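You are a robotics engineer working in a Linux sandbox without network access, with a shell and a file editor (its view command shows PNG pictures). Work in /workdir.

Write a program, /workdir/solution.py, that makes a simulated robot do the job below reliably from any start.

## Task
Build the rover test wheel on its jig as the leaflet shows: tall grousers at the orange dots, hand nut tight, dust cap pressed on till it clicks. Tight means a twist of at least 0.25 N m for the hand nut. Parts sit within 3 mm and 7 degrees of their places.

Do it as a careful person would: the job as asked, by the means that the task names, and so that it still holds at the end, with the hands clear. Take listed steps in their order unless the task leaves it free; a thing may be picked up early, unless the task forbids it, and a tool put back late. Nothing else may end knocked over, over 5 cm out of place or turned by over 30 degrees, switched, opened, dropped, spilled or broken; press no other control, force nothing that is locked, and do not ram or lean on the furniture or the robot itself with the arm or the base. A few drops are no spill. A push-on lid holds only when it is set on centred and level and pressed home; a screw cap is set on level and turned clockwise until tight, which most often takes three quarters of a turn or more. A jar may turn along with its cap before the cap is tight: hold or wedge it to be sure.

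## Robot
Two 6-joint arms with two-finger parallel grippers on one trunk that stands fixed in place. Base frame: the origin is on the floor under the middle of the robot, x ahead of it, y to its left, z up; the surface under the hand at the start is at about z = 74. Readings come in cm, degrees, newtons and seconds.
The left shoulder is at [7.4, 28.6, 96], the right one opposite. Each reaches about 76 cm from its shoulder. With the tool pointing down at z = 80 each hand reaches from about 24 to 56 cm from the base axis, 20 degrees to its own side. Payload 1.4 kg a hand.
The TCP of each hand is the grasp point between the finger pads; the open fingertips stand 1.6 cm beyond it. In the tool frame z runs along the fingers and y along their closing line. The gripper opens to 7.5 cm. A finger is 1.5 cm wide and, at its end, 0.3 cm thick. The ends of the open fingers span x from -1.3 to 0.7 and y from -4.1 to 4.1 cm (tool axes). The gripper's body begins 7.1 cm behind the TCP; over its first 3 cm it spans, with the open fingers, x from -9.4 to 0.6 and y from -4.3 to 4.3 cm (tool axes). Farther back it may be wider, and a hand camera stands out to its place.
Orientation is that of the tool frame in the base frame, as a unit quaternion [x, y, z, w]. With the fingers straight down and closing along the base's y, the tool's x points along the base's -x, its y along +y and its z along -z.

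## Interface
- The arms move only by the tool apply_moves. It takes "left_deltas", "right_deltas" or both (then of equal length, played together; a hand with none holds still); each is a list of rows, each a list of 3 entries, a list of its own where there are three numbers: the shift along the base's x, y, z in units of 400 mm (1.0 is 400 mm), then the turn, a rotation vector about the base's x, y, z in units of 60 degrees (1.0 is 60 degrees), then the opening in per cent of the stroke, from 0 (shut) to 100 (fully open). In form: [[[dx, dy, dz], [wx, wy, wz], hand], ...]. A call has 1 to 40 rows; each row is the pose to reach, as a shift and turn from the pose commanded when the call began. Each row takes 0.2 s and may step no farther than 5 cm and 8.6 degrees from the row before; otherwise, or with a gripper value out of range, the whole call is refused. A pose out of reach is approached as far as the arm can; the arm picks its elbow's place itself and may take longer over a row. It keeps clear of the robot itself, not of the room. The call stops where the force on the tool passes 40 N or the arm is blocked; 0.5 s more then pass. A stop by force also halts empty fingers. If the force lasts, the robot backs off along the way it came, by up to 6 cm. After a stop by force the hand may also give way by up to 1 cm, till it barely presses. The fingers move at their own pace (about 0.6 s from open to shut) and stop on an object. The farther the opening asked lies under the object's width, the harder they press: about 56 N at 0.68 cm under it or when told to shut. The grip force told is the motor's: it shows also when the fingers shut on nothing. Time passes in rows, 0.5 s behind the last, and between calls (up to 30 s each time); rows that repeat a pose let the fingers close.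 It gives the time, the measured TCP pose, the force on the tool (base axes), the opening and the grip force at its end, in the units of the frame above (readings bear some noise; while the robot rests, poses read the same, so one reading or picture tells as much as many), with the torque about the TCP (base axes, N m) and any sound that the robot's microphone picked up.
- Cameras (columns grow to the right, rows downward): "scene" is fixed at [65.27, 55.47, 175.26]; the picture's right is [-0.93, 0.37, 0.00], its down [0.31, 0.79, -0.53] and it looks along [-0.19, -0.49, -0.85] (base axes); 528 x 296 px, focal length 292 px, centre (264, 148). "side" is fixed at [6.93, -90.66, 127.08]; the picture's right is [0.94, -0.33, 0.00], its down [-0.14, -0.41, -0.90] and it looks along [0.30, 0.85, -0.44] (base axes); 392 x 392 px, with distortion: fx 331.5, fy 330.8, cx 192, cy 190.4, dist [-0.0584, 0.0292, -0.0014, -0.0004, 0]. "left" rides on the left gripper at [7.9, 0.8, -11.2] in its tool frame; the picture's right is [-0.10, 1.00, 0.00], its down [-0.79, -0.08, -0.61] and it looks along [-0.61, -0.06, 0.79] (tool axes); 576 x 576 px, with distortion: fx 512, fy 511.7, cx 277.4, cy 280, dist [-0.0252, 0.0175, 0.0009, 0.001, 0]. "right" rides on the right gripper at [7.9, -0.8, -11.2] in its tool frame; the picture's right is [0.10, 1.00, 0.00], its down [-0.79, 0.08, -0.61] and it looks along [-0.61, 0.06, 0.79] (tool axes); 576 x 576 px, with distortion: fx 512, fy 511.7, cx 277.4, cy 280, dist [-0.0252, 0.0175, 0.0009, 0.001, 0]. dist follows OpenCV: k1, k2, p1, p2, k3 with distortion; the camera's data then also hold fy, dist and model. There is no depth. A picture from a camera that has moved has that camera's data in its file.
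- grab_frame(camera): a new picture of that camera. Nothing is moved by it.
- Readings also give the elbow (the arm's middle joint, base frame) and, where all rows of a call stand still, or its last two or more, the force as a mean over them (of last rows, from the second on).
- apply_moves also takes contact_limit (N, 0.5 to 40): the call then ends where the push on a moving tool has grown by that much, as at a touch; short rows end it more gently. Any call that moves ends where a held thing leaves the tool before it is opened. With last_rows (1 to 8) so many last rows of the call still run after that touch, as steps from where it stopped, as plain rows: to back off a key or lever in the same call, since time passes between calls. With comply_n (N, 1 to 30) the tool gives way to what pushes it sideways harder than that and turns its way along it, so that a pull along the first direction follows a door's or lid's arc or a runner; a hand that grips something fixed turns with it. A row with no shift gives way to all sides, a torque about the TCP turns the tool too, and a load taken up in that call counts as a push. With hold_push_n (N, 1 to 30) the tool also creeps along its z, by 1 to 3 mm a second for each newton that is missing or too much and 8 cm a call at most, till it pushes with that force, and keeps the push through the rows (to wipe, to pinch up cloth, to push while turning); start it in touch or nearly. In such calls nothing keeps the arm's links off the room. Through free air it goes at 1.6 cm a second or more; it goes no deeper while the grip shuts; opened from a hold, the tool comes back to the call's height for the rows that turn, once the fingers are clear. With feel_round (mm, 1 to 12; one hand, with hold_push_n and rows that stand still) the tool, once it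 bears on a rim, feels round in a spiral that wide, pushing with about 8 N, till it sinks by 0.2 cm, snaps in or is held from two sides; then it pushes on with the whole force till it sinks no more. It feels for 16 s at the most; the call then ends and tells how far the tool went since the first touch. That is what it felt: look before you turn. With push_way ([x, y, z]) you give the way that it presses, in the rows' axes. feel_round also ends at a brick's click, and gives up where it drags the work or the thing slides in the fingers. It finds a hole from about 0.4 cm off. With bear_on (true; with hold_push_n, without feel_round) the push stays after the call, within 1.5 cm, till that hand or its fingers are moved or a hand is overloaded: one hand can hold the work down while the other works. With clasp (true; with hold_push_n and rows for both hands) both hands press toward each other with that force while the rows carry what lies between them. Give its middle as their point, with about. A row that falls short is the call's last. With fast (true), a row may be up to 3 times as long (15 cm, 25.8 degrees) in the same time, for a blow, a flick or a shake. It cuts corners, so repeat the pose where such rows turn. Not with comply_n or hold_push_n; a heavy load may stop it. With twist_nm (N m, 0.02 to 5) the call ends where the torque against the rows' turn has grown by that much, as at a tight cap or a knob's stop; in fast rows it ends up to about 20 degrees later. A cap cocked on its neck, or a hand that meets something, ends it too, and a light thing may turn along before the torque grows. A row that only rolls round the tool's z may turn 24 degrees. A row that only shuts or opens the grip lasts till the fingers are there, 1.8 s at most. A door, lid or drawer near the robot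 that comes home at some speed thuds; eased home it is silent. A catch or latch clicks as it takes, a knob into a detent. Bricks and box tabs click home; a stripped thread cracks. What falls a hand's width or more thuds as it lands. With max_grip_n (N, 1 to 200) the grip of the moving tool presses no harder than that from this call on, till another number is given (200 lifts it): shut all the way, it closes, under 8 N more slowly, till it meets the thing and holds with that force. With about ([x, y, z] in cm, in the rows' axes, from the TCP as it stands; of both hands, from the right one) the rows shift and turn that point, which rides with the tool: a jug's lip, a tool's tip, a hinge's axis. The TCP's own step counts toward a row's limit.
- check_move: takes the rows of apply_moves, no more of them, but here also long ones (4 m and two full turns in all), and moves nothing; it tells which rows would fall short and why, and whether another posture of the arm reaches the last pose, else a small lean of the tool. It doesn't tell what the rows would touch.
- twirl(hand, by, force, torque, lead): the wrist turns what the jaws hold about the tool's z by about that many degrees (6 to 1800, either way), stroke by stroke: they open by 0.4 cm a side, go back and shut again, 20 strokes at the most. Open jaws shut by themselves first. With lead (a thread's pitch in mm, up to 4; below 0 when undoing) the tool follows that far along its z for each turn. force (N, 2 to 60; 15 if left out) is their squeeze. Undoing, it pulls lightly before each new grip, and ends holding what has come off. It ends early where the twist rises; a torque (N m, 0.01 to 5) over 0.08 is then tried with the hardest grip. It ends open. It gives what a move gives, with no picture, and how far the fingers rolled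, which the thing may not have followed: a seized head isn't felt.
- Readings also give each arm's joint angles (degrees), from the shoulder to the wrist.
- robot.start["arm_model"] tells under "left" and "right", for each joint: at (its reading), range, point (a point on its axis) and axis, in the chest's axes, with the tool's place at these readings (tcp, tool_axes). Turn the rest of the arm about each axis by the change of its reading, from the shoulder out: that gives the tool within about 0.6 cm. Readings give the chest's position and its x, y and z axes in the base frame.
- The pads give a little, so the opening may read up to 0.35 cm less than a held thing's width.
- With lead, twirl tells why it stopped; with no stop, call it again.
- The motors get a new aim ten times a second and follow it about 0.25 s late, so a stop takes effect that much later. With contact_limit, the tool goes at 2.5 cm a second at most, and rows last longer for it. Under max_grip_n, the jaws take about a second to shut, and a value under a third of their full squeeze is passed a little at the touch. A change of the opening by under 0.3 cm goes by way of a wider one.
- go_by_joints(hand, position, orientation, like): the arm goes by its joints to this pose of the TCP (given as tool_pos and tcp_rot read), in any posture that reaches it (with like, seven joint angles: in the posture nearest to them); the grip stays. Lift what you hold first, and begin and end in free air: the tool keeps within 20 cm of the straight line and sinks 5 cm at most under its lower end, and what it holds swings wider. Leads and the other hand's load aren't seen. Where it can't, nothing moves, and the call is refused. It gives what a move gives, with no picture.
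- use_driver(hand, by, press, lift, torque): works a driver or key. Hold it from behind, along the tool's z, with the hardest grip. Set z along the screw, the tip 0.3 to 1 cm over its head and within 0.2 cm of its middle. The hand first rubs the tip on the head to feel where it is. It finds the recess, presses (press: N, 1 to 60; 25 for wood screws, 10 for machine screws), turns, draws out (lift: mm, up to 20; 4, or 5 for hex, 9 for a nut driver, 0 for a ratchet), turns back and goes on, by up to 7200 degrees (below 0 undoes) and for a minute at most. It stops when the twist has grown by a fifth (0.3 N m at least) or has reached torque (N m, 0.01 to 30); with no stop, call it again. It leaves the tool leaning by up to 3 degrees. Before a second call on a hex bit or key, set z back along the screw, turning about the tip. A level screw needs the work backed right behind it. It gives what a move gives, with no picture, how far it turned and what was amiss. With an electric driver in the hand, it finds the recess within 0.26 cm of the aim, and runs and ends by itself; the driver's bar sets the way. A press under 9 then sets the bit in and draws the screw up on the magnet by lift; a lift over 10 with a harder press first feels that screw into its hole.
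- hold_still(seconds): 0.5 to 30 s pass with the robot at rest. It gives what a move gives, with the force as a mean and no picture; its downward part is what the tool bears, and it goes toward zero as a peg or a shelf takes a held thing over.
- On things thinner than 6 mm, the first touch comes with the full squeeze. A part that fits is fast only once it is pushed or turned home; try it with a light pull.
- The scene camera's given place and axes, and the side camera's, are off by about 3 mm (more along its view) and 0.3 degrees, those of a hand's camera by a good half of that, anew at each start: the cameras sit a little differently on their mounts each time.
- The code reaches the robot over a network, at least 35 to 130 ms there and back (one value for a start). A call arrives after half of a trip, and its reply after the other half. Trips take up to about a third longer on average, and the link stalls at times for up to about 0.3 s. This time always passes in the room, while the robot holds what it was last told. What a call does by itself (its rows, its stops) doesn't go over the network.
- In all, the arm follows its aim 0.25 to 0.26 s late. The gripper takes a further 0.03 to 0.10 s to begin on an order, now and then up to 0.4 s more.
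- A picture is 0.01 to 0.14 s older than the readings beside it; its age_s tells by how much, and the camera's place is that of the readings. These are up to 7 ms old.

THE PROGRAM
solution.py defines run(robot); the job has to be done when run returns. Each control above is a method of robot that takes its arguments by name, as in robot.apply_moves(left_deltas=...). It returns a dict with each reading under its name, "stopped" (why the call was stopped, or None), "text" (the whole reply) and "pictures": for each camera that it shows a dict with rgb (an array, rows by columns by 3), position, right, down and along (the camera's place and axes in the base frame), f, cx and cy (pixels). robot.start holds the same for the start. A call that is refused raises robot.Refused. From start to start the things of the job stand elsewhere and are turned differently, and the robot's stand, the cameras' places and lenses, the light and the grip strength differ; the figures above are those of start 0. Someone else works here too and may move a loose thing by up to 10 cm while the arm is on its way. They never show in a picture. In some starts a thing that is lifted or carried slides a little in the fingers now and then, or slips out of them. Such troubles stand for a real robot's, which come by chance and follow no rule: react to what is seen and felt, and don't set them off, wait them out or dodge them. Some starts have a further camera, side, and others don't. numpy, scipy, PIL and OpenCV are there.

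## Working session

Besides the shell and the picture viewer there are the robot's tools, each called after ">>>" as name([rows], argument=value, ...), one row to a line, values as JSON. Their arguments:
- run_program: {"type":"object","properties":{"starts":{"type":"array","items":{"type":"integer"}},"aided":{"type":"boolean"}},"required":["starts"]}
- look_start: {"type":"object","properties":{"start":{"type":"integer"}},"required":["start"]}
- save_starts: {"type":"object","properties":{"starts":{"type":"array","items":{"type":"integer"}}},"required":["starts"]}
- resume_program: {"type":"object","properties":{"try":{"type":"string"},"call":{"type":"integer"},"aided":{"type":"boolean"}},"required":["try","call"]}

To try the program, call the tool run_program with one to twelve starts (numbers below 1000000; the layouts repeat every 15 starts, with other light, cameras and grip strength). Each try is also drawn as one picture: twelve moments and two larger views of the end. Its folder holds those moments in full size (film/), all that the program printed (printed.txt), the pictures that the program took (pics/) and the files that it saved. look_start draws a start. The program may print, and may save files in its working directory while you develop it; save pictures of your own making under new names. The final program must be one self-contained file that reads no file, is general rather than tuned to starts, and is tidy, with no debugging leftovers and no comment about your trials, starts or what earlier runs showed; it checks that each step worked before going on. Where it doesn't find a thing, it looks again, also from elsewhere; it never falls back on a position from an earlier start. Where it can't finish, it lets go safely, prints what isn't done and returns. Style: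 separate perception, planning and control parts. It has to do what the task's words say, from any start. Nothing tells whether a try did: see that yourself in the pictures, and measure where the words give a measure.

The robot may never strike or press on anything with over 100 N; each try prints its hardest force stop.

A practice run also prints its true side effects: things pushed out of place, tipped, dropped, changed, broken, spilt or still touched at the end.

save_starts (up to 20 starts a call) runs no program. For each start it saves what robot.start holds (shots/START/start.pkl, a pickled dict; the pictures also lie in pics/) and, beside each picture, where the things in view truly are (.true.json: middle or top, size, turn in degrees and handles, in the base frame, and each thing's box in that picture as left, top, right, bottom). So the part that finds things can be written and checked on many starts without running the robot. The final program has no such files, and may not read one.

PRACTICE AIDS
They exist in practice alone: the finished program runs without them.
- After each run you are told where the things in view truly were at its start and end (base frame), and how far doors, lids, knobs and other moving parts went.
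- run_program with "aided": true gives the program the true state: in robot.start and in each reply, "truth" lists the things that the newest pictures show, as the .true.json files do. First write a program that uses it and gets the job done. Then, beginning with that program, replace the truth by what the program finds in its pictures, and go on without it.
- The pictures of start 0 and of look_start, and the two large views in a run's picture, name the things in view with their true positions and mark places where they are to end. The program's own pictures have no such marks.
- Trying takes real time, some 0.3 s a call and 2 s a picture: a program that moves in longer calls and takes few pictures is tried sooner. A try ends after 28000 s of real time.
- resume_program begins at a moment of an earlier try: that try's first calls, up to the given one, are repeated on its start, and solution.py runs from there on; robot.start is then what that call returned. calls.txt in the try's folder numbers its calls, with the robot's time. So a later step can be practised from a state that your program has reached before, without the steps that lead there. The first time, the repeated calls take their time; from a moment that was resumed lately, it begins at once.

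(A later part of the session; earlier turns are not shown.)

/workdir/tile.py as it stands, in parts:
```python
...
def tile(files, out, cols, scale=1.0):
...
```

View /workdir/v/a.png

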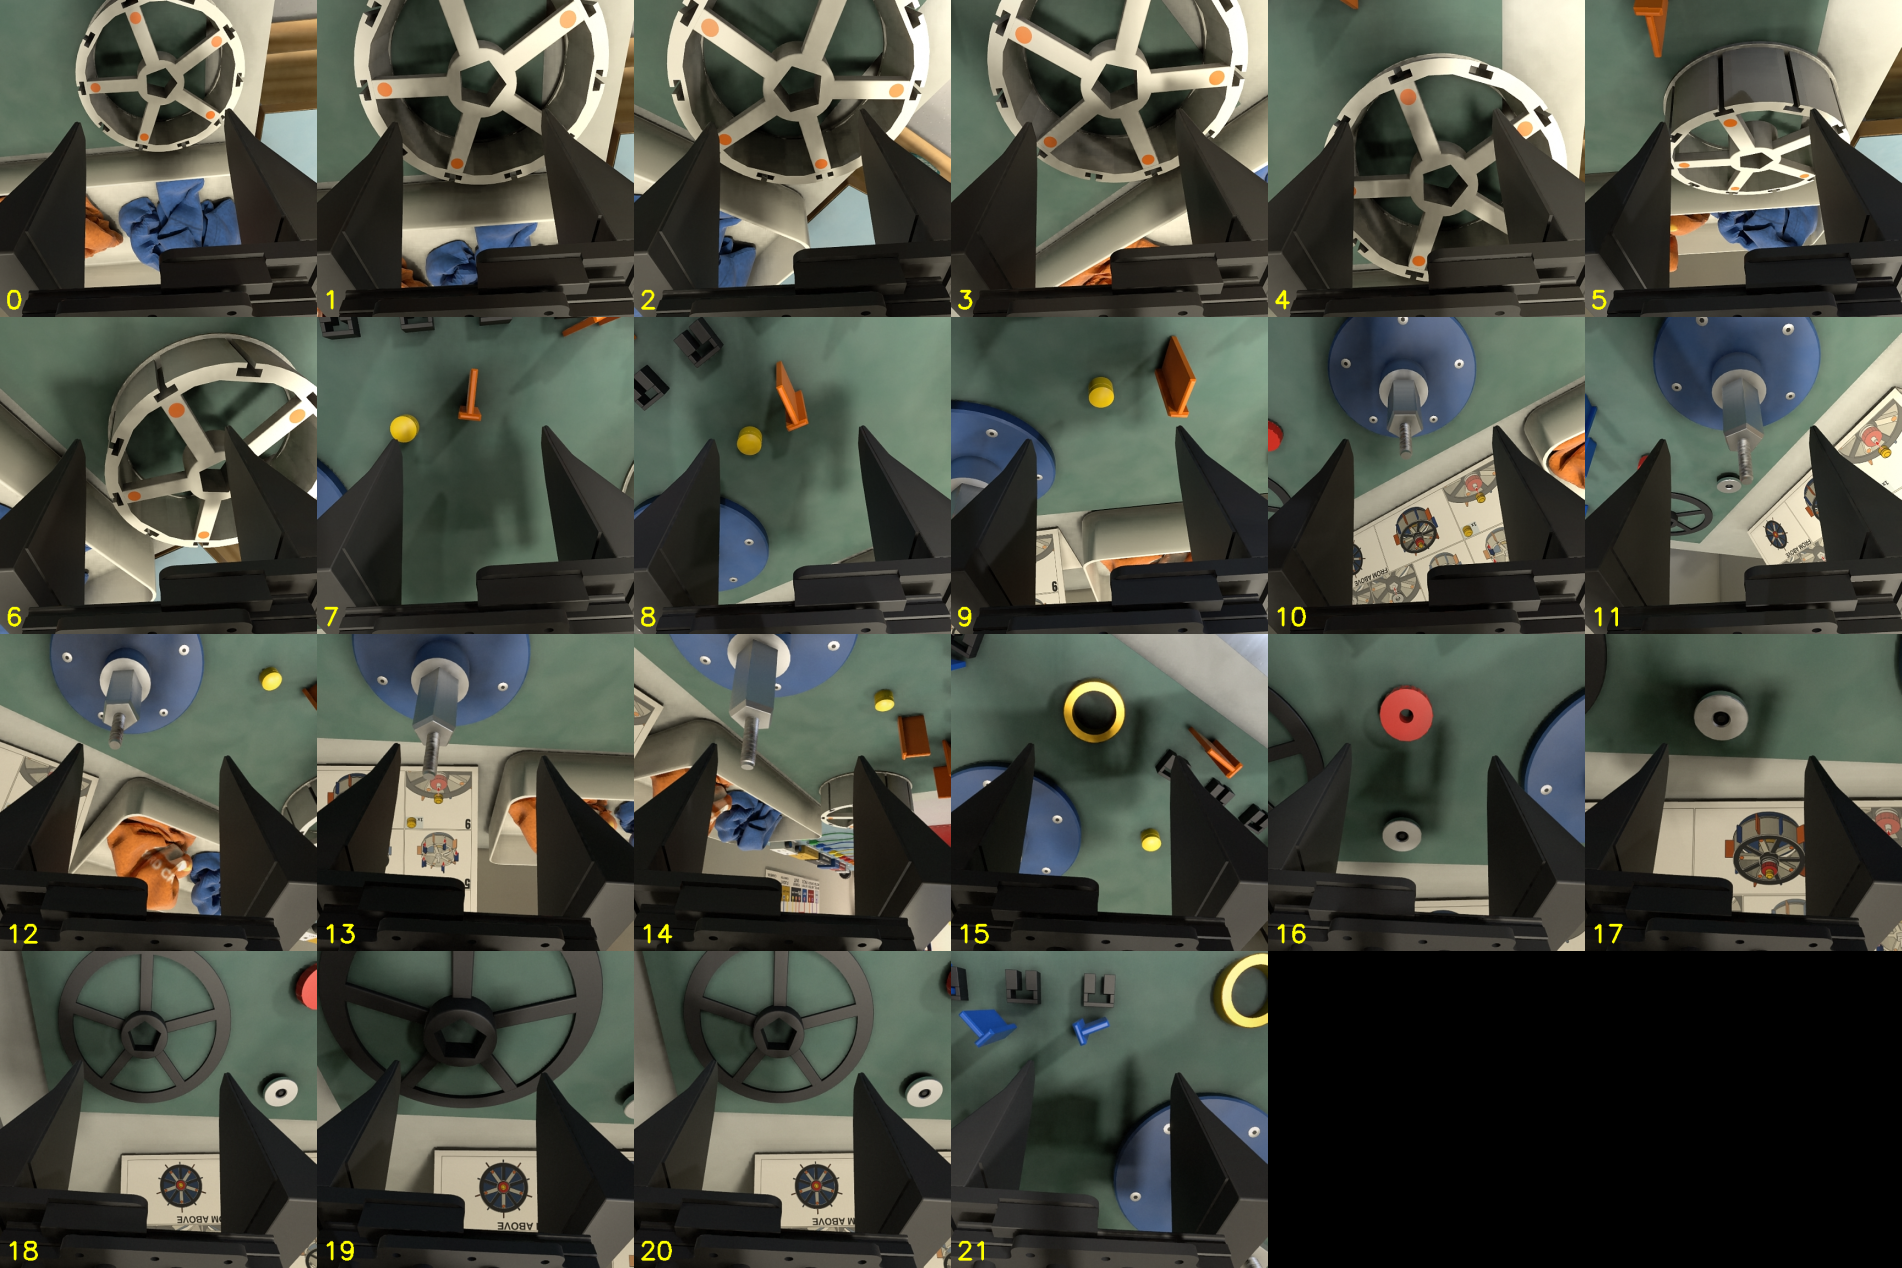

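```bash
mkdir -p /workdir/src /workdir/old && cd /workdir && mv m_*.py old/ && cp solution.py old/explore.py && cat > src/a_geometry.py <<'EOF'
"""Builds the rover test wheel on its jig.

The parts of this file: geometry, models, perception, planning, control and the task.
Lengths are in cm and angles in degrees; poses are 4x4 matrices in the base frame.
"""
import itertools
import math

import cv2
import numpy as np
from scipy.spatial import ConvexHull
from scipy.spatial.transform import Rotation


class Trouble(Exception):
    """A step did not work out."""


# ======================================================================================
# Geometry
# ======================================================================================

X, Y, Z = 0, 1, 2
RAD = math.pi / 180
inv = np.linalg.inv
norm = np.linalg.norm


def shift(x=0.0, y=0.0, z=0.0):
    pose = np.eye(4)
    pose[:3, 3] = x, y, z
    return pose


def turn(axis, angle):
    """The turn about a coordinate axis; an array of angles gives an array of poses."""
    angle = np.asarray(angle, float) * RAD
    pose = np.tile(np.eye(4), angle.shape + (1, 1))
    i, j = (axis + 1) % 3, (axis + 2) % 3
    pose[..., i, i] = pose[..., j, j] = np.cos(angle)
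    pose[..., j, i] = np.sin(angle)
    pose[..., i, j] = -np.sin(angle)
    return pose


def pose_from(rotation, position):
    pose = shift(*position)
    pose[:3, :3] = rotation
    return pose


def nudge(vector):
    """The pose of a shift and a rotation vector."""
    return pose_from(Rotation.from_rotvec(vector[3:], degrees=True).as_matrix(), vector[:3])


def offset(pose):
    """The shift and the rotation vector of a pose."""
    return np.r_[pose[:3, 3], Rotation.from_matrix(pose[:3, :3]).as_rotvec(degrees=True)]


def transform(pose, points):
    return np.asarray(points) @ np.swapaxes(pose[..., :3, :3], -1, -2) + pose[..., None, :3, 3]


def skew(v):
    return np.array([[0, -v[2], v[1]], [v[2], 0, -v[0]], [-v[1], v[0], 0]])


def adjoint(pose):
    """Carries a nudge in the pose's own frame over to its parent's frame."""
    rotation = pose[:3, :3]
    return np.block([[rotation, skew(pose[:3, 3]) @ rotation * RAD], [np.zeros((3, 3)), rotation]])


def unit(vectors):
    return vectors / np.maximum(norm(vectors, axis=-1, keepdims=True), 1e-9)


def wrap(angle, period=360.0):
    return (angle + period / 2) % period - period / 2


def yaw_of(pose):
    return math.degrees(math.atan2(pose[1, 0], pose[0, 0]))


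def tilt_of(pose):
    return math.degrees(math.acos(np.clip(pose[2, 2], -1, 1)))


def distance(a, b):
    return float(norm(a[:3, 3] - b[:3, 3]))


def blend(a, b, share):
    """The pose that lies the given share of the way from a to b."""
    return a @ nudge(share * offset(inv(a) @ b))


class Convex:
    """A convex solid, given by its corners."""

    def __init__(self, corners):
        self.corners = np.array(corners, float)
        self.planes = np.unique(ConvexHull(self.corners).equations.round(4), axis=0)

    def distance(self, points):
        return (points @ self.planes[:, :3].T + self.planes[:, 3]).max(-1)

    def hides(self, points, eye, margin):
        """Which points lie behind or in the solid, grown by the margin, as seen from the eye."""
        height = points @ self.planes[:, :3].T + self.planes[:, 3] - margin
        rate = (eye - points) @ self.planes[:, :3].T
        crossing = -height / np.where(np.abs(rate) < 1e-9, 1e-9, rate)
        enters = np.where(rate < 0, crossing, 0).max(1)
        leaves = np.where(rate >= 0, crossing, 1).min(1)
        return np.maximum(enters, 0) < np.minimum(leaves, 1)

    def moved(self, pose):
        return Convex(transform(pose, self.corners))


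def box(xs, ys, zs):
    return Convex(list(itertools.product(xs, ys, zs)))


def polygon(radius, z, count):
    """The corners of a regular polygon, one of whose sides faces along x."""
    angles = (np.arange(count) + 0.5) * 2 * math.pi / count
    return np.c_[radius * np.cos(angles), radius * np.sin(angles), np.full(count, z)]


def prism(levels, count=24):
    """A solid through regular polygons, each given as (radius, z)."""
    return Convex(np.vstack([polygon(radius, z, count) for radius, z in levels]))


def line(a, b, count):
    """Points along an edge, each with the edge's direction."""
    a, b = np.array(a, float), np.array(b, float)
    shares = (np.arange(count) + 1) / (count + 1)
    return np.c_[a + shares[:, None] * (b - a), np.tile(unit(b - a), (count, 1))]


def arc(radius, z, count, start=0.0, end=360.0):
    """Points along an arc about the z axis, each with the arc's direction."""
    angles = (start + (end - start) * (np.arange(count) + 0.5) / count) * RAD
    way = np.sign(end - start)
    cos, sin = np.cos(angles), np.sin(angles)
    return np.c_[radius * cos, radius * sin, np.full(count, z), -way * sin, way * cos, 0 * angles]


def moved_edge(pose, edge):
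    return np.c_[transform(pose, edge[:, :3]), edge[:, 3:6] @ pose[:3, :3].T]


def around(count, *edges):
    """The edges, repeated evenly round the z axis."""
    return np.vstack([moved_edge(turn(Z, 360 * k / count), np.vstack(edges)) for k in range(count)])
EOF
cat > src/b_robot.py <<'EOF'


# ======================================================================================
# Models: the robot
# ======================================================================================

SIDES = {"left": 1, "right": -1}
STROKE = 7.5
DOWN = turn(Y, 180)


class Kinematics:
    """An arm's chain. Its joints: swing, shoulder, elbow, wrist pitch, wrist yaw and roll."""

    AXES = (Z, Y, Y, Y, Z, X)
    LINKS = (shift(), shift(x=2.0), shift(z=26.4), shift(24.5, 0, 6.0), shift(x=7.4), shift())
    TOOL = shift(16.6, 0, -4.4) @ turn(Y, 90)
    LOW = np.array([-148, -88, -88, -88, -88, -118.0])
    HIGH = np.array([148, 118, 85, 88, 88, 118.0])
    STRETCHED = -90 + math.degrees(math.atan2(6.0, 24.5))

    def __init__(self, side, readings):
        chest = Rotation.from_matrix(np.transpose(readings["chest axes"])).as_matrix()
        self.base = pose_from(chest, readings["chest position"]) @ shift(6, 30 * SIDES[side], 0)

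    def frames(self, joints):
        """The frames of the six joints and of the tool."""
        pose, frames = self.base, []
        for k, (link, axis) in enumerate(zip(self.LINKS, self.AXES)):
            pose = pose @ link @ turn(axis, joints[..., k])
            frames.append(pose)
        return frames + [pose @ self.TOOL]

    def forward(self, joints):
        return self.frames(joints)[-1]

    def inverse(self, tool):
        """The joints for tool poses, with the elbow up; NaN where the arm is too short."""
        wrist = inv(self.base) @ tool @ inv(self.TOOL)
        swing = np.arctan2(wrist[..., 1, 3], wrist[..., 0, 3]) / RAD
        wrist = turn(Z, -swing) @ wrist
        pitch = np.arctan2(-wrist[..., 2, 0], wrist[..., 0, 0]) / RAD
        yaw = np.arcsin(np.clip(wrist[..., 1, 0], -1, 1)) / RAD
        roll = np.arctan2(-wrist[..., 1, 2], wrist[..., 1, 1]) / RAD
        ahead = wrist[..., 0, 3] - self.LINKS[1][0, 3] - self.LINKS[4][0, 3] * np.cos(pitch * RAD)
        above = wrist[..., 2, 3] + self.LINKS[4][0, 3] * np.sin(pitch * RAD)
        upper, fore = norm(self.LINKS[2][:3, 3]), norm(self.LINKS[3][:3, 3])
        cos = (ahead ** 2 + above ** 2 - upper ** 2 - fore ** 2) / (2 * upper * fore)
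        bend = np.arccos(np.where(np.abs(cos) <= 1, cos, np.nan))
        shoulder = (np.arctan2(ahead, above) - np.arctan2(fore * np.sin(bend), upper + fore * cos)) / RAD
        elbow = bend / RAD + self.STRETCHED
        return np.stack([swing, shoulder, elbow, wrap(pitch - shoulder - elbow), yaw, roll], -1)

    def slack(self, joints):
        """How far the joints are from their limits and from a stretched arm."""
        low = np.maximum(self.LOW, [-180, -180, self.STRETCHED + 12, -180, -180, -180])
        return np.nan_to_num(np.minimum(joints - low, self.HIGH - joints).min(-1), nan=-90.0)

    def jacobian(self, joints):
        """The tool's nudge, in its own frame, for a degree of each joint."""
        *frames, tool = self.frames(joints)
        return np.transpose([adjoint(inv(tool) @ f)[:, 3 + axis] for f, axis in zip(frames, self.AXES)])

    def gravity(self, joints, load=0.0):
        """The torque (N m) of the arm's weight and of a load (kg) on each joint."""
        *frames, tool = self.frames(joints)
        masses = ((frames[2][:3, 3], 1.5, 1), (frames[3][:3, 3], 0.7, 2), (frames[4][:3, 3], 0.45, 3),
                  ((tool @ shift(-4.0, 0, -11))[:3, 3], 1.0, 5), (tool[:3, 3], load, 5))
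        return np.array([sum(0.0981 * kg * np.cross(point - f[:3, 3], (0, 0, -1)) @ f[:3, axis]
                             for point, kg, last in masses if last >= k)
                         for k, (f, axis) in enumerate(zip(frames, self.AXES))])
EOF
cat > dev.py <<'EOF'
import glob,pickle,sys
def source(parts='abcdefghij'):
    return ''.join(open(f).read() for f in sorted(glob.glob('/workdir/src/*.py')) if f.split('/')[-1][0] in parts)
def load(g,parts='abcdefghij'):
    open('/tmp/_all.py','w').write(source(parts)); exec(compile(source(parts),'/tmp/_all.py','exec'),g)
    g['np'].set_printoptions(precision=2,suppress=True,linewidth=170)
def start(s): return pickle.load(open(f'/workdir/shots/{s}/start.pkl','rb'))
EOF
python3 - <<'EOF'
import dev; dev.load(globals())
for s in range(15):
    st=dev.start(s); out=[]
    for side in SIDES:
        k=Kinematics(side,st); T=pose_from(Rotation.from_quat(st[side+'_tcp_rot']).as_matrix(),st[side+'_tool_pos'])
        q=k.inverse(T); assert np.allclose(k.forward(q),T)
        j=np.array(st[side+'_joint angles'])[[0,1,3,4,5,6]]-[0,0,90,0,90,0]; g=SIDES[side]
        p=st['pictures'][side]; C=pose_from(np.c_[p['right'],p['down'],p['along']],p['position'])
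        out+= [q-j*[-g,1,1,1,g,-g],offset(inv(T)@C)]
    print(s,st['chest position'],round(yaw_of(k.base),2),*out[:2],out[3],st['left_grip_width'],round(p['f'],1),round(p['cx'],1),round(p['cy'],1))
print(st['text'][:1500])
EOF
```

```text
0 [-0.01, 0.01, 95.98] 0.02 [ 0.    0.13 -0.16  0.09  0.06  0.06] [  7.88   0.84 -11.12 -28.25 -31.31  91.74] [  7.96  -0.78 -11.18 -30.49 -27.65  81.1 ] 7.5 512.0 277.4 280.0
1 [-0.01, 0.01, 95.98] 0.02 [-0.03 -0.05 -0.   -0.04 -0.12  0.09] [  7.97   0.77 -11.13 -28.5  -31.25  91.73] [  7.86  -0.83 -11.17 -30.62 -27.65  81.01] 7.49 512.0 277.4 280.0
2 [-0.01, 0.01, 95.99] 0.0 [-0.02  0.06  0.03  0.02 -0.03 -0.03] [  7.94   0.75 -11.15 -28.46 -31.4   91.86] [  7.86  -0.78 -11.2  -30.48 -27.73  81.21] 7.5 512.0 277.4 280.0
3 [0.0, 0.0, 95.99] 0.0 [-0.06  0.09 -0.09  0.04 -0.04 -0.03] [  7.83   0.78 -11.12 -28.49 -31.36  91.7 ] [  7.91  -0.76 -11.17 -30.63 -27.59  81.12] 7.5 512.0 277.4 280.0
4 [0.01, 0.01, 96.01] 0.02 [-0.01 -0.06  0.12 -0.1  -0.03  0.04] [  7.85   0.77 -11.19 -28.47 -31.36  91.71] [  7.91  -0.75 -11.2  -30.55 -27.79  81.21] 7.51 512.0 277.4 280.0
5 [0.01, 0.01, 96.01] 0.02 [-0.01 -0.05  0.21 -0.21  0.02 -0.07] [  7.89   0.82 -11.16 -28.42 -31.3   91.75] [  7.91  -0.8  -11.2  -30.63 -27.74  81.07] 7.5 512.0 277.4 280.0
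6 [0.0, -0.0, 96.0] 0.02 [ 0.    0.    0.05 -0.09 -0.04  0.05] [  7.93   0.8  -11.16 -28.48 -31.24  91.72] [  7.9   -0.8  -11.19 -30.56 -27.56  81.2 ] 7.49 512.0 277.4 280.0
7 [0.01, 0.01, 95.99] 0.0 [ 0.07 -0.02  0.16 -0.05  0.03  0.05] [  7.87   0.69 -11.16 -28.36 -31.34  91.78] [  7.87  -0.74 -11.2  -30.48 -27.74  81.11] 7.49 512.0 277.4 280.0
8 [0.0, -0.0, 96.01] 0.02 [ 0.07  0.02  0.05 -0.05 -0.02  0.01] [  7.92   0.74 -11.16 -28.44 -31.4   91.81] [  7.9   -0.72 -11.18 -30.54 -27.7   81.07] 7.5 512.0 277.4 280.0
9 [0.01, -0.01, 96.0] 0.0 [-0.01 -0.04  0.16 -0.1  -0.    0.  ] [  7.85   0.73 -11.2  -28.4  -31.35  91.72] [  7.9   -0.74 -11.21 -30.43 -27.68  81.11] 7.5 512.0 277.4 280.0
10 [-0.0, -0.0, 95.99] 0.02 [-0.1  -0.02  0.12 -0.1   0.03 -0.1 ] [  7.96   0.82 -11.16 -28.44 -31.4   91.8 ] [  7.88  -0.81 -11.18 -30.63 -27.7   81.17] 7.49 512.0 277.4 280.0
11 [0.01, -0.01, 96.0] 0.02 [ 0.01  0.05  0.12  0.01  0.11 -0.1 ] [  7.85   0.76 -11.15 -28.33 -31.44  91.74] [  7.88  -0.74 -11.2  -30.48 -27.67  81.14] 7.49 512.0 277.4 280.0
12 [0.0, -0.01, 95.99] 0.0 [-0.04 -0.05  0.11 -0.17  0.07 -0.04] [  7.89   0.76 -11.2  -28.38 -31.31  91.78] [  8.03  -0.8  -11.09 -30.68 -27.76  81.06] 7.49 512.0 277.4 280.0
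13 [0.0, -0.0, 96.0] 0.02 [-0.06 -0.03  0.1  -0.1   0.01 -0.16] [  7.98   0.81 -11.13 -28.37 -31.37  91.84] [  7.85  -0.79 -11.18 -30.48 -27.66  81.2 ] 7.49 512.0 277.4 280.0
14 [-0.02, 0.0, 96.0] 0.02 [-0.04  0.03 -0.01 -0.04 -0.02 -0.01] [  7.95   0.85 -11.15 -28.38 -31.39  91.73] [  7.88  -0.83 -11.2  -30.52 -27.72  81.06] 7.51 512.0 277.4 280.0
time: 0.0
left_tool_pos: [25.62, 21.55, 103.35]
left_tcp_rot: [0.0, 1.0, 0.0, 0.002]
left_ft_force: [0.3, 1.4, -0.5]
left_ft_torque: [-0.02, -0.02, 0.03]
left_grip_width: 7.51
left_grip_force: 0.1
left_joint angles: [19.4, -2.9, 0.0, 95.2, 87.5, 90.1, 19.4]
left_elbow: [6.6, 29.79, 122.41]
right_tool_pos: [27.23, -3.73, 101.08]
right_tcp_rot: [-0.002, 1.0, 0.01, 0.006]
right_ft_force: [0.9, 0.3, 0.1]
right_ft_torque: [0.02, 0.01, 0.03]
right_grip_width: 7.51
right_grip_force: 0.0
right_joint angles: [45.5, 20.7, 0.0, 72.8, 85.2, 89.7, 45.3]
right_elbow: [14.0, -21.9, 120.69]
chest position: [-0.02, 0.0, 96.0]
chest axes: [[1.0, 0.0004, 0.0], [-0.0004, 1.0, 0.0], [0.0, 0.0, 1.0]]
```

```bash
cd /workdir && python3 - <<'EOF'
import dev,pickle,glob; dev.load(globals())
for run in ('006_start0','006_start2'):
    out={'left':[],'right':[]}; dq={'left':[],'right':[]}
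    for f in sorted(glob.glob(f'runs/{run}/v*.pkl')):
        r=pickle.load(open(f,'rb')); side=list(r['pictures'])[0]; st=r['read']; p=r['pictures'][side]
        T=pose_from(Rotation.from_quat(st[side+'_tcp_rot']).as_matrix(),st[side+'_tool_pos'])
        C=pose_from(Rotation.from_matrix(np.c_[p['right'],p['down'],p['along']]).as_matrix(),p['position'])
        out[side].append(offset(inv(T)@C)); k=Kinematics(side,st); g=SIDES[side]
        j=np.array(st[side+'_joint angles'])[[0,1,3,4,5,6]]-[0,0,90,0,90,0]
        dq[side].append(offset(inv(k.forward(j*[-g,1,1,1,g,-g]))@T))
    np.set_printoptions(precision=3)
    for s in out: print(run,s,len(out[s]),np.mean(out[s],0),np.std(out[s],0),'\n   ',np.mean(dq[s],0),np.std(dq[s],0))
print(st['left_tool_pos'],st['left_tcp_rot'],p['position'],p['right'])
L=pickle.load(open('runs/006_start0/log.pkl','rb')); print(type(L),len(L),L[0])
EOF
sed -n 1,88p old/explore.py
```

```text
006_start0 left 21 [  7.934   0.838 -11.154 -28.339 -31.331  91.775] [0.027 0.029 0.02  0.049 0.088 0.043] 
    [-0.024  0.001  0.004 -0.009 -0.021 -0.021] [0.026 0.029 0.027 0.055 0.066 0.04 ]
006_start0 right 14 [  7.948  -0.765 -11.211 -30.571 -27.627  81.153] [0.016 0.028 0.021 0.111 0.054 0.021] 
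    [-0.003 -0.014  0.018  0.015  0.004  0.026] [0.029 0.029 0.024 0.07  0.043 0.051]
006_start2 left 21 [  7.971   0.753 -11.187 -28.401 -31.432  91.807] [0.033 0.04  0.023 0.05  0.065 0.057] 
    [-0.016 -0.012  0.017  0.007 -0.013 -0.009] [0.029 0.026 0.02  0.065 0.066 0.051]
006_start2 right 14 [  7.908  -0.802 -11.195 -30.514 -27.764  81.155] [0.022 0.026 0.016 0.056 0.066 0.037] 
    [-0.005 -0.017  0.011  0.023  0.003 -0.001] [0.026 0.016 0.018 0.061 0.058 0.03 ]
[24.93, 32.0, 97.54] [-0.027, 1.0, 0.005, 0.015] [ 26.92 -13.03 100.22] [-0.368  0.915 -0.163]
<class 'list'> 48 (array([39.5,  1. , 93. ]), array([[-0.803,  0.5  ,  0.324],
       [ 0.464,  0.866, -0.187],
       [-0.375,  0.   , -0.927]]), {'stopped': None, 'text': "time: 34.0\nleft_tool_pos: [39.35, 0.96, 92.7]\nleft_tcp_rot: [0.254, 0.948, -0.048, 0.184]\nleft_ft_force: [2.3, -2.2, 0.4]\nleft_ft_torque: [0.03, 0.01, 0.03]\nleft_grip_width: 7.5\nleft_grip_force: 0.1\nleft_joint angles: [41.7, 28.0, 0.0, 81.8, 48.8, 94.5, 10.8]\nleft_elbow: [16.81, 20.41, 119.3]\nright_tool_pos: [25.97, -32.0, 99.87]\nright_tcp_rot: [-0.002, 1.0, -0.001, -0.003]\nright_ft_force: [1.5, 0.1, 0.5]\nright_ft_torque: [-0.04, -0.01, 0.01]\nright_grip_width: 7.5\nright_grip_force: 0.1\nright_joint angles: [-4.5, -5.6, 0.0, 105.7, 80.2, 90.2, -4.8]\nright_elbow: [5.4, -29.99, 122.28]\nleft joints allow a turn about the tool's z of: [130.0, -110.0]\nchest position: [-0.01, 0.01, 95.98]\nchest axes: [[1.0, 0.0, 0.0], [0.0, 1.0, 0.0], [0.0, 0.0, 1.0]]", 'time': 34.0, 'left_tool_pos': [39.35, 0.96, 92.7], 'left_tcp_rot': [0.254, 0.948, -0.048, 0.184], 'left_ft_force': [2.3, -2.2, 0.4], 'left_ft_torque': [0.03, 0.01, 0.03], 'left_grip_width': 7.5, 'left_grip_force': 0.1, 'left_joint angles': [41.7, 28.0, 0.0, 81.8, 48.8, 94.5, 10.8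], 'left_elbow': [16.81, 20.41, 119.3], 'right_tool_pos': [25.97, -32.0, 99.87], 'right_tcp_rot': [-0.002, 1.0, -0.001, -0.003], 'right_ft_force': [1.5, 0.1, 0.5], 'right_ft_torque': [-0.04, -0.01, 0.01], 'right_grip_width': 7.5, 'right_grip_force': 0.1, 'right_joint angles': [-4.5, -5.6, 0.0, 105.7, 80.2, 90.2, -4.8], 'right_elbow': [5.4, -29.99, 122.28], "left joints allow a turn about the tool's z of": [130.0, -110.0], 'chest position': [-0.01, 0.01, 95.98], 'chest axes': [[1.0, 0.0, 0.0], [0.0, 1.0, 0.0], [0.0, 0.0, 1.0]], 'truth': [{'name': 'hub spacer', 'centre': [29.5, -0.6, 75.8], 'size': [5.0, 5.0, 1.6], 'yaw': -131.0, 'tilt': 0, 'foot_top_z': [75.0, 76.6]}, {'name': 'wheel drum', 'centre': [46.6, 38.4, 78.0], 'size': [18.0, 17.4, 6.0], 'yaw': -111.0, 'tilt': 0, 'foot_top_z': [75.0, 81.0]}, {'name': 'tall grouser', 'centre': [26.5, 8.8, 77.8], 'size': [3.0, 1.4, 5.6], 'yaw': -94.0, 'tilt': 0, 'foot_top_z': [75.0, 80.5]}, {'name': 'short grouser', 'centre': [32.4, -12.1, 77.8], 'size': [2.1, 1.4, 5.6], 'yaw': 113.0, 'tilt': 0, 'foot_top_z': [75.0, 80.5]}, {'name': 'tall grouser', 'centre': [35.7, 17.1, 77.8], 'size': [3.0, 1.4, 5.6], 'yaw': 169.0, 'tilt': 0, 'foot_top_z': [75.0, 80.5]}, {'name': 'short grouser', 'centre': [32.6, -19.2, 77.8], 'size': [2.1, 1.4, 5.6], 'yaw': -139.0, 'tilt': 0, 'foot_top_z': [75.0, 80.5]}, {'name': 'tall grouser', 'centre': [23.0, 22.8, 76.8], 'size': [3.0, 1.4, 5.6], 'yaw': 69.0, 'tilt': 0, 'foot_top_z': [74.0, 79.5]}, {'name': 'short grouser', 'centre': [29.7, -22.8, 77.8], 'size': [2.1, 1.4, 5.6], 'yaw': -180.0, 'tilt': 0, 'foot_top_z': [75.0, 80.5]}, {'name': 'tall grouser', 'centre': [31.6, 25.6, 77.8], 'size': [3.0, 1.4, 5.6], 'yaw': -67.0, 'tilt': 0, 'foot_top_z': [75.0, 80.5]}, {'name': 'short grouser', 'centre': [24.0, -26.2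, 77.8], 'size': [2.1, 1.4, 5.6], 'yaw': -171.0, 'tilt': 0, 'foot_top_z': [75.0, 80.5]}, {'name': 'tall grouser', 'centre': [32.3, 33.1, 77.8], 'size': [3.0, 1.4, 5.6], 'yaw': -7.0, 'tilt': 0, 'foot_top_z': [75.0, 80.5]}, {'name': 'short grouser', 'centre': [32.9, -37.7, 77.8], 'size': [2.1, 1.4, 5.6], 'yaw': -88.0, 'tilt': 0, 'foot_top_z': [75.0, 80.5]}, {'name': 'wheel cover', 'centre': [47.0, -36.3, 75.8], 'size': [18.0, 18.0, 1.6], 'yaw': -90.0, 'tilt': 0, 'foot_top_z': [75.0, 76.6]}, {'name': 'thick washer', 'centre': [53.0, -20.3, 76.3], 'size': [3.8, 3.8, 0.6], 'yaw': -90.0, 'tilt': 0, 'foot_top_z': [76.0, 76.6]}, {'name': 'hand nut', 'centre': [41.3, -20.1, 75.9], 'size': [4.0, 4.0, 1.9], 'yaw': 11.0, 'tilt': 0, 'foot_top_z': [75.0, 76.9]}, {'name': 'dust cap', 'centre': [38.0, 11.7, 75.8], 'size': [2.0, 2.0, 1.7], 'yaw': 94.0, 'tilt': 0, 'foot_top_z': [75.0, 76.7]}], 'pictures': {}})
import numpy as np, cv2, pickle, math
from scipy.spatial.transform import Rotation as Rot
DOWN=np.array([[-1,0,0],[0,1,0],[0,0,-1.]])
def Rz(a): return Rot.from_euler('z',a,degrees=True).as_matrix()
def Ry(a): return Rot.from_euler('y',a,degrees=True).as_matrix()
def Rx(a): return Rot.from_euler('x',a,degrees=True).as_matrix()
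class Arm:
    def __init__(s,robot,side):
        s.r=robot; s.side=side; s.last=robot.start
        s.p,s.R=s.meas(); s.g=100
    def meas(s):
        return np.array(s.last[s.side+'_tool_pos']),Rot.from_quat(s.last[s.side+'_tcp_rot']).as_matrix()
    def go(s,p=None,R=None,g=None,step=4.0,hold=0,**kw):
        p=s.p if p is None else np.array(p,float); R=s.R if R is None else R; g=s.g if g is None else g
        d=p-s.p; w=Rot.from_matrix(R@s.R.T).as_rotvec(degrees=True)
        n=max(1,math.ceil(np.linalg.norm(d)/step),math.ceil(np.linalg.norm(w)/8))
        rows=[[list(d*k/n/40),list(w*k/n/60),g] for k in range(1,n+1)]
        rows+= [rows[-1]]*hold
        s.last=s.r.apply_moves(**{s.side+'_deltas':rows},**kw)
        s.p,s.R,s.g=p,R,g
        mp,mR=s.meas()
        print(s.side,'cmd',p.round(2),'err',(mp-p).round(2),Rot.from_matrix(mR@R.T).as_rotvec(degrees=True).round(2),'F',s.last[s.side+'_ft_force'],s.last[s.side+'_ft_torque'],'w',s.last[s.side+'_grip_width'],'t',s.last['time'],s.last['stopped'],list(s.last['pictures']))
        return s.last
    def pic(s,name,cam=None):
        r=s.r.grab_frame(camera=cam or s.side)
        p=r['pictures'][cam or s.side]
        pickle.dump(r,open(name+'.pkl','wb'))
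        return r
J=[0,1,3,4,5,6]
def skew(a): return np.array([[0,-a[2],a[1]],[a[2],0,-a[0]],[-a[1],a[0],0.]])
class Kin:
    def __init__(s,start,side):
        m=start['arm_model'][side]
        c=np.array(start['chest position']); A=np.array(start['chest axes']).T
        s.q0=np.array(m['at'])[J]; s.lim=np.array(m['range'])[J]
        s.pt=np.array(m['point'])[J]@A.T+c; s.ax=np.array(m['axis'])[J]@A.T
        s.ax/=np.linalg.norm(s.ax,axis=1)[:,None]
        s.p0=A@np.array(m['tcp'])+c; s.R0=Rot.from_matrix(A@np.array(m['tool_axes']).T).as_matrix()
        s.K=[skew(a) for a in s.ax]; s.K2=[k@k for k in s.K]
    def fk(s,q,full=False):
        R=np.eye(3); t=np.zeros(3); P=[];A=[]
        for i in range(6):
            P.append(R@s.pt[i]+t); A.append(R@s.ax[i])
            a=np.radians(q[i]-s.q0[i]); Ri=np.eye(3)+np.sin(a)*s.K[i]+(1-np.cos(a))*s.K2[i]
            t=t+R@(s.pt[i]-Ri@s.pt[i]); R=R@Ri
        p=R@s.p0+t; R=R@s.R0
        return (p,R,np.array(P),np.array(A)) if full else (p,R)
    def ik(s,p,R,q):
        q=np.array(q,float)
        for it in range(60):
            pp,RR,P,A=s.fk(q,True)
            e=np.r_[p-pp,20*Rot.from_matrix(R@RR.T).as_rotvec()]
            if np.linalg.norm(e)<0.01: return q,0
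            Jm=np.vstack([np.cross(A,pp-P).T,20*A.T])
            dq=np.degrees(np.linalg.solve(Jm.T@Jm+0.5*np.eye(6),Jm.T@e))
            dq*=min(1,20/np.abs(dq).max())
            q=np.clip(q+dq,s.lim[:,0],s.lim[:,1])
        return q,np.linalg.norm(e)
def run(robot):
    R=Arm(robot,'right'); L=Arm(robot,'left')
    K={'left':Kin(robot.start,'left'),'right':Kin(robot.start,'right')}
    k=[0]; rng=np.random.default_rng(1)
    w=[t for t in robot.start['truth'] if t['name']=='thick washer'][0]['centre']
    jig=np.array([w[0]-7.6,w[1]+18.3,79])
    log=[]
    def snap(A):
        r=A.pic(f'v{k[0]:02d}'); r['read']=A.last; r['cmd']=(A.p,A.R); pickle.dump(r,open(f'v{k[0]:02d}.pkl','wb')); k[0]+=1
    L.go([26,32,100]); R.go([26,-32,100])
    for A in (L,R):
        s=1 if A is L else -1
        n=0; q=np.array(A.last[A.side+'_joint angles'])[J]
        while n<14:
            Rt=Rz(-s*30+rng.uniform(-70,70))@Ry(rng.uniform(-45,15))@Rx(rng.uniform(-25,25))@DOWN
            p=jig-Rt@(np.array([7.9,.8*s,-11.2])+np.array([-.42,0,.907])*rng.uniform(27,36))
            q2,e=K[A.side].ik(p,Rt,q)
            if e>0 or abs(q2[3])>80 or q2[2]<25 or abs(q2[5])>105 or p[2]<92 or p[0]<24 or s*p[1]<-12 or abs(q2[4]-90)>60: continue
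            A.go(p,Rt,hold=1); n+=1; q=q2
            if 'out of reach' in A.last['text']: A.p,A.R=A.meas()
            snap(A)
        A.go(jig+[-6,s*3,14],Rz(-s*30)@Ry(-22)@DOWN,hold=1)
        if A is L:
            p0=A.p.copy(); snap(A)
            for ax in range(3):
                for j,d in enumerate([.1,.2,.3,.4,.5,.6,.5,.4,.3,.2,.1,0,-.1,-.2,-.3,0]):
                    A.go(p0+np.eye(3)[ax]*d); log.append((A.p,A.R,A.last))
                    if j in (5,14): snap(A)
        A.go([26,32*s,98],DOWN)
    pickle.dump(log,open('log.pkl','wb'))
```

```bash
cd /workdir && cat > /tmp/exp.py <<'EOF'
import pickle
class A:
    def __init__(s,robot,side):
        s.r=robot; s.side=side; s.last=robot.start; s.k=Kinematics(side,robot.start); s.aim=s.read(); s.g=100
    def read(s): return pose_from(Rotation.from_quat(s.last[s.side+'_tcp_rot']).as_matrix(),s.last[s.side+'_tool_pos'])
    def play(s,P,**kw):
        rows=[[list((T[:3,3]-s.aim[:3,3])/40),list(Rotation.from_matrix(T[:3,:3]@s.aim[:3,:3].T).as_rotvec(degrees=True)/60),s.g] for T in P]
        s.last=s.r.apply_moves(**{s.side+'_deltas':rows},**kw); s.aim=P[-1]
        if 'out of reach' in s.last['text'] or s.last['stopped']: print('SHORT',s.last['text'][:300])
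    def go(s,T):
        a=s.k.inverse(s.aim); b=s.k.inverse(T); n=int(np.abs(b-a).max()/3)+2
        s.play(list(s.k.forward(a+(b-a)*(np.arange(n)[:,None]+1)/n)))
def run(robot):
    L=A(robot,'left'); R=A(robot,'right'); rng=np.random.default_rng(0); log=[]
    L.go(shift(26,32,100)@DOWN); R.go(shift(26,-32,100)@DOWN)
    for a,T0 in ((L,shift(44,8,93)@turn(Z,-20)@turn(Y,-25)@DOWN),(R,shift(54,-12,92)@turn(Z,45)@turn(Y,-40)@DOWN)):
        a.go(T0); k=a.k; q0=k.inverse(T0); dn=k.inverse(shift(z=-1)@T0)-q0; s=np.where(np.abs(dn)>.01,np.sign(dn),1); print(q0,dn)
        def rec(tag):
            log.append((a.side,tag,k.inverse(a.aim),k.inverse(a.read()),a.last[a.side+'_joint angles'],offset(inv(a.aim)@a.read()),a.read()[:3,3]-a.aim[:3,3],a.last[a.side+'_ft_force']))
        for tag,prof in (('up1',[1.5,1.5,0]),('up4',[1.5,1.5,1.1,.7,.35,0]),('up8',[1.5,1.5,1.2,.9,.7,.5,.35,.2,.1,0]),('dith',[1.5,1.5,-1.1,-1.1,.85,.85,-.65,-.65,.5,.5,-.4,-.4,.3,.3,-.2,-.2,.1,0]),('dithf',[2,-1.7,1.4,-1.2,1,-.85,.7,-.6,.5,-.4,.3,-.2,.1,0])):
            for i in range(8):
                T=shift(*rng.uniform(-.25,.25,3))@T0; q=k.inverse(T)
                a.play(list(k.forward(q-np.array(prof)[:,None]*s))); rec(tag)
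                if i==7:
                    a.last=robot.hold_still(seconds=2); rec('hold')
        for step,n in ((.15,8),(.5,4)):
          for i in range(2):
            a.play(list(k.forward(q0-np.array([1.5,1.5,1.1,.7,.35,0])[:,None]*s))); rec('d0')
            for j in range(n): a.play([shift(z=-step)@a.aim]); rec('d')
        a.go(shift(26,32*SIDES[a.side],100)@DOWN)
    pickle.dump(log,open('log.pkl','wb'))
EOF
python3 -c "
import dev; open('solution.py','w').write(dev.source('ab')+open('/tmp/exp.py').read())"
```

```text
(no output)
```

>>> run_program(starts=[0])

```text
start 0: the program crashed; ended at 98 s after 40 calls; force stops 0; side effects: none; picture: runs/007_start0/film.png
truly, at the start (base frame, cm): hub spacer middle [29.5, -0.6, 75.8], turned -131.0 degrees; wheel drum middle [46.6, 38.4, 78.0], turned -111.0 degrees; tall grouser middle [26.5, 8.8, 77.8], turned -94.0 degrees; short grouser middle [32.4, -12.1, 77.8], turned 113.0 degrees; tall grouser middle [35.7, 17.1, 77.8], turned 169.0 degrees; short grouser middle [32.6, -19.2, 77.8], turned -139.0 degrees; tall grouser middle [23.0, 22.8, 76.8], turned 69.0 degrees; short grouser middle [29.7, -22.8, 77.8], turned -180.0 degrees; tall grouser middle [31.6, 25.6, 77.8], turned -67.0 degrees; short grouser middle [24.0, -26.2, 77.8], turned -171.0 degrees; tall grouser middle [32.3, 33.1, 77.8], turned -7.0 degrees; short grouser middle [32.9, -37.7, 77.8], turned -88.0 degrees; wheel cover middle [47.0, -36.3, 75.8], turned -90.0 degrees; thick washer middle [53.0, -20.3, 76.3], turned -90.0 degrees; hand nut middle [41.3, -20.1, 75.9], turned 11.0 degrees; dust cap middle [38.0, 11.7, 75.8], turned 94.0 degrees
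truly, at the end (base frame, cm): hub spacer middle [29.5, -0.6, 75.8], turned -131.0 degrees; wheel drum middle [46.6, 38.4, 78.0], turned -111.0 degrees; tall grouser middle [26.5, 8.8, 77.8], turned -94.0 degrees; short grouser middle [32.4, -12.1, 77.8], turned 113.0 degrees; tall grouser middle [35.7, 17.1, 77.8], turned 169.0 degrees; short grouser middle [32.6, -19.2, 77.8], turned -139.0 degrees; tall grouser middle [23.0, 22.8, 76.8], turned 69.0 degrees; short grouser middle [29.7, -22.8, 77.8], turned -180.0 degrees; tall grouser middle [31.6, 25.6, 77.8], turned -67.0 degrees; short grouser middle [24.0, -26.2, 77.8], turned -171.0 degrees; tall grouser middle [32.3, 33.1, 77.8], turned -7.0 degrees; short grouser middle [32.9, -37.7, 77.8], turned -88.0 degrees; wheel cover middle [47.0, -36.3, 75.8], turned -90.0 degrees; thick washer middle [53.0, -20.3, 76.3], turned -90.0 degrees; hand nut middle [41.3, -20.1, 75.9], turned 11.0 degrees; dust cap middle [38.0, 11.7, 75.8], turned 94.0 degrees
[-30.83160403  24.3413812   -2.8314107   43.88060084   4.54566948
  -9.81668206] [ 0.          0.34575726  1.80109785 -2.14685511  0.          0.        ]
Traceback (most recent call last):
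  File "solution.py", line 254, in run
    a.play(list(k.forward(q-np.array(prof)[:,None]*s))); rec(tag)
    ~~~~~~^^^^^^^^^^^^^^^^^^^^^^^^^^^^^^^^^^^^^^^^^^^^^
  File "solution.py", line 239, in play
    s.last=s.r.apply_moves(**{s.side+'_deltas':rows},**kw); s.aim=P[-1]
           ~~~~~~~~~~~~~~~^^^^^^^^^^^^^^^^^^^^^^^^^^^^^^^^
Refused: row 2 steps farther than a row can; nothing moved
```

```bash
cd /workdir && python3 - <<'EOF'
import pickle,glob,numpy as np
np.set_printoptions(precision=2,suppress=True,linewidth=170)
L=pickle.load(open(sorted(glob.glob('runs/*/log.pkl'))[-1],'rb'))
for side in ('left','right'):
    for tag in ('up1','up4','up8','dith','dithf','hold'):
        l=[x for x in L if x[0]==side and x[1]==tag]; lag=np.array([x[2]-x[3] for x in l]); e=np.array([x[6] for x in l])
        print(side,tag.ljust(5),lag.mean(0),lag.std(0),e.mean(0),e.std(0))
    for x in L:
        if x[0]==side and x[1] in('d0','d'): print(x[1].ljust(2),x[2]-x[3],x[6],x[7])
EOF
```

```text
Traceback (most recent call last):
  File "<stdin>", line 6, in <module>
ValueError: The truth value of an array with more than one element is ambiguous. Use a.any() or a.all()
```

```bash
cd /workdir && sed -i 's/\[2,-1.7,1.4,-1.2,1,-.85,.7,-.6,.5,-.4,.3,-.2,.1,0\]/[1.2,-1.1,1,-.9,.8,-.7,.6,-.5,.4,-.3,.2,-.1,0]/; s/\[1.5,1.5,-1.1,-1.1,/[1.2,1.2,-1.1,-1.1,/' /tmp/exp.py && python3 -c "
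import dev; open('solution.py','w').write(dev.source('ab')+open('/tmp/exp.py').read())"
```

```text
(no output)
```

>>> run_program(starts=[0])

```text
start 0: the program ran to its end; ended at 304 s after 152 calls; force stops 0; side effects: none; picture: runs/008_start0/film.png
truly, at the start (base frame, cm): hub spacer middle [29.5, -0.6, 75.8], turned -131.0 degrees; wheel drum middle [46.6, 38.4, 78.0], turned -111.0 degrees; tall grouser middle [26.5, 8.8, 77.8], turned -94.0 degrees; short grouser middle [32.4, -12.1, 77.8], turned 113.0 degrees; tall grouser middle [35.7, 17.1, 77.8], turned 169.0 degrees; short grouser middle [32.6, -19.2, 77.8], turned -139.0 degrees; tall grouser middle [23.0, 22.8, 76.8], turned 69.0 degrees; short grouser middle [29.7, -22.8, 77.8], turned -180.0 degrees; tall grouser middle [31.6, 25.6, 77.8], turned -67.0 degrees; short grouser middle [24.0, -26.2, 77.8], turned -171.0 degrees; tall grouser middle [32.3, 33.1, 77.8], turned -7.0 degrees; short grouser middle [32.9, -37.7, 77.8], turned -88.0 degrees; wheel cover middle [47.0, -36.3, 75.8], turned -90.0 degrees; thick washer middle [53.0, -20.3, 76.3], turned -90.0 degrees; hand nut middle [41.3, -20.1, 75.9], turned 11.0 degrees; dust cap middle [38.0, 11.7, 75.8], turned 94.0 degrees
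truly, at the end (base frame, cm): hub spacer middle [29.5, -0.6, 75.8], turned -131.0 degrees; wheel drum middle [46.6, 38.4, 78.0], turned -111.0 degrees; tall grouser middle [26.5, 8.8, 77.8], turned -94.0 degrees; short grouser middle [32.4, -12.1, 77.8], turned 113.0 degrees; tall grouser middle [35.7, 17.1, 77.8], turned 169.0 degrees; short grouser middle [32.6, -19.2, 77.8], turned -139.0 degrees; tall grouser middle [23.0, 22.8, 76.8], turned 69.0 degrees; short grouser middle [29.7, -22.8, 77.8], turned -180.0 degrees; tall grouser middle [31.6, 25.6, 77.8], turned -67.0 degrees; short grouser middle [24.0, -26.2, 77.8], turned -171.0 degrees; tall grouser middle [32.3, 33.1, 77.8], turned -7.0 degrees; short grouser middle [32.9, -37.7, 77.8], turned -88.0 degrees; wheel cover middle [47.0, -36.3, 75.8], turned -90.0 degrees; thick washer middle [53.0, -20.3, 76.3], turned -90.0 degrees; hand nut middle [41.3, -20.1, 75.9], turned 11.0 degrees; dust cap middle [38.0, 11.7, 75.8], turned 94.0 degrees
[-30.83160403  24.3413812   -2.8314107   43.88060084   4.54566948
  -9.81668206] [ 0.          0.34575726  1.80109785 -2.14685511  0.          0.        ]
[ 16.64569332  31.04810439  -5.62061973  28.12330422  17.76105359
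 -22.44130695] [ 0.          0.50309252  1.54497904 -2.04807156  0.          0.        ]
```

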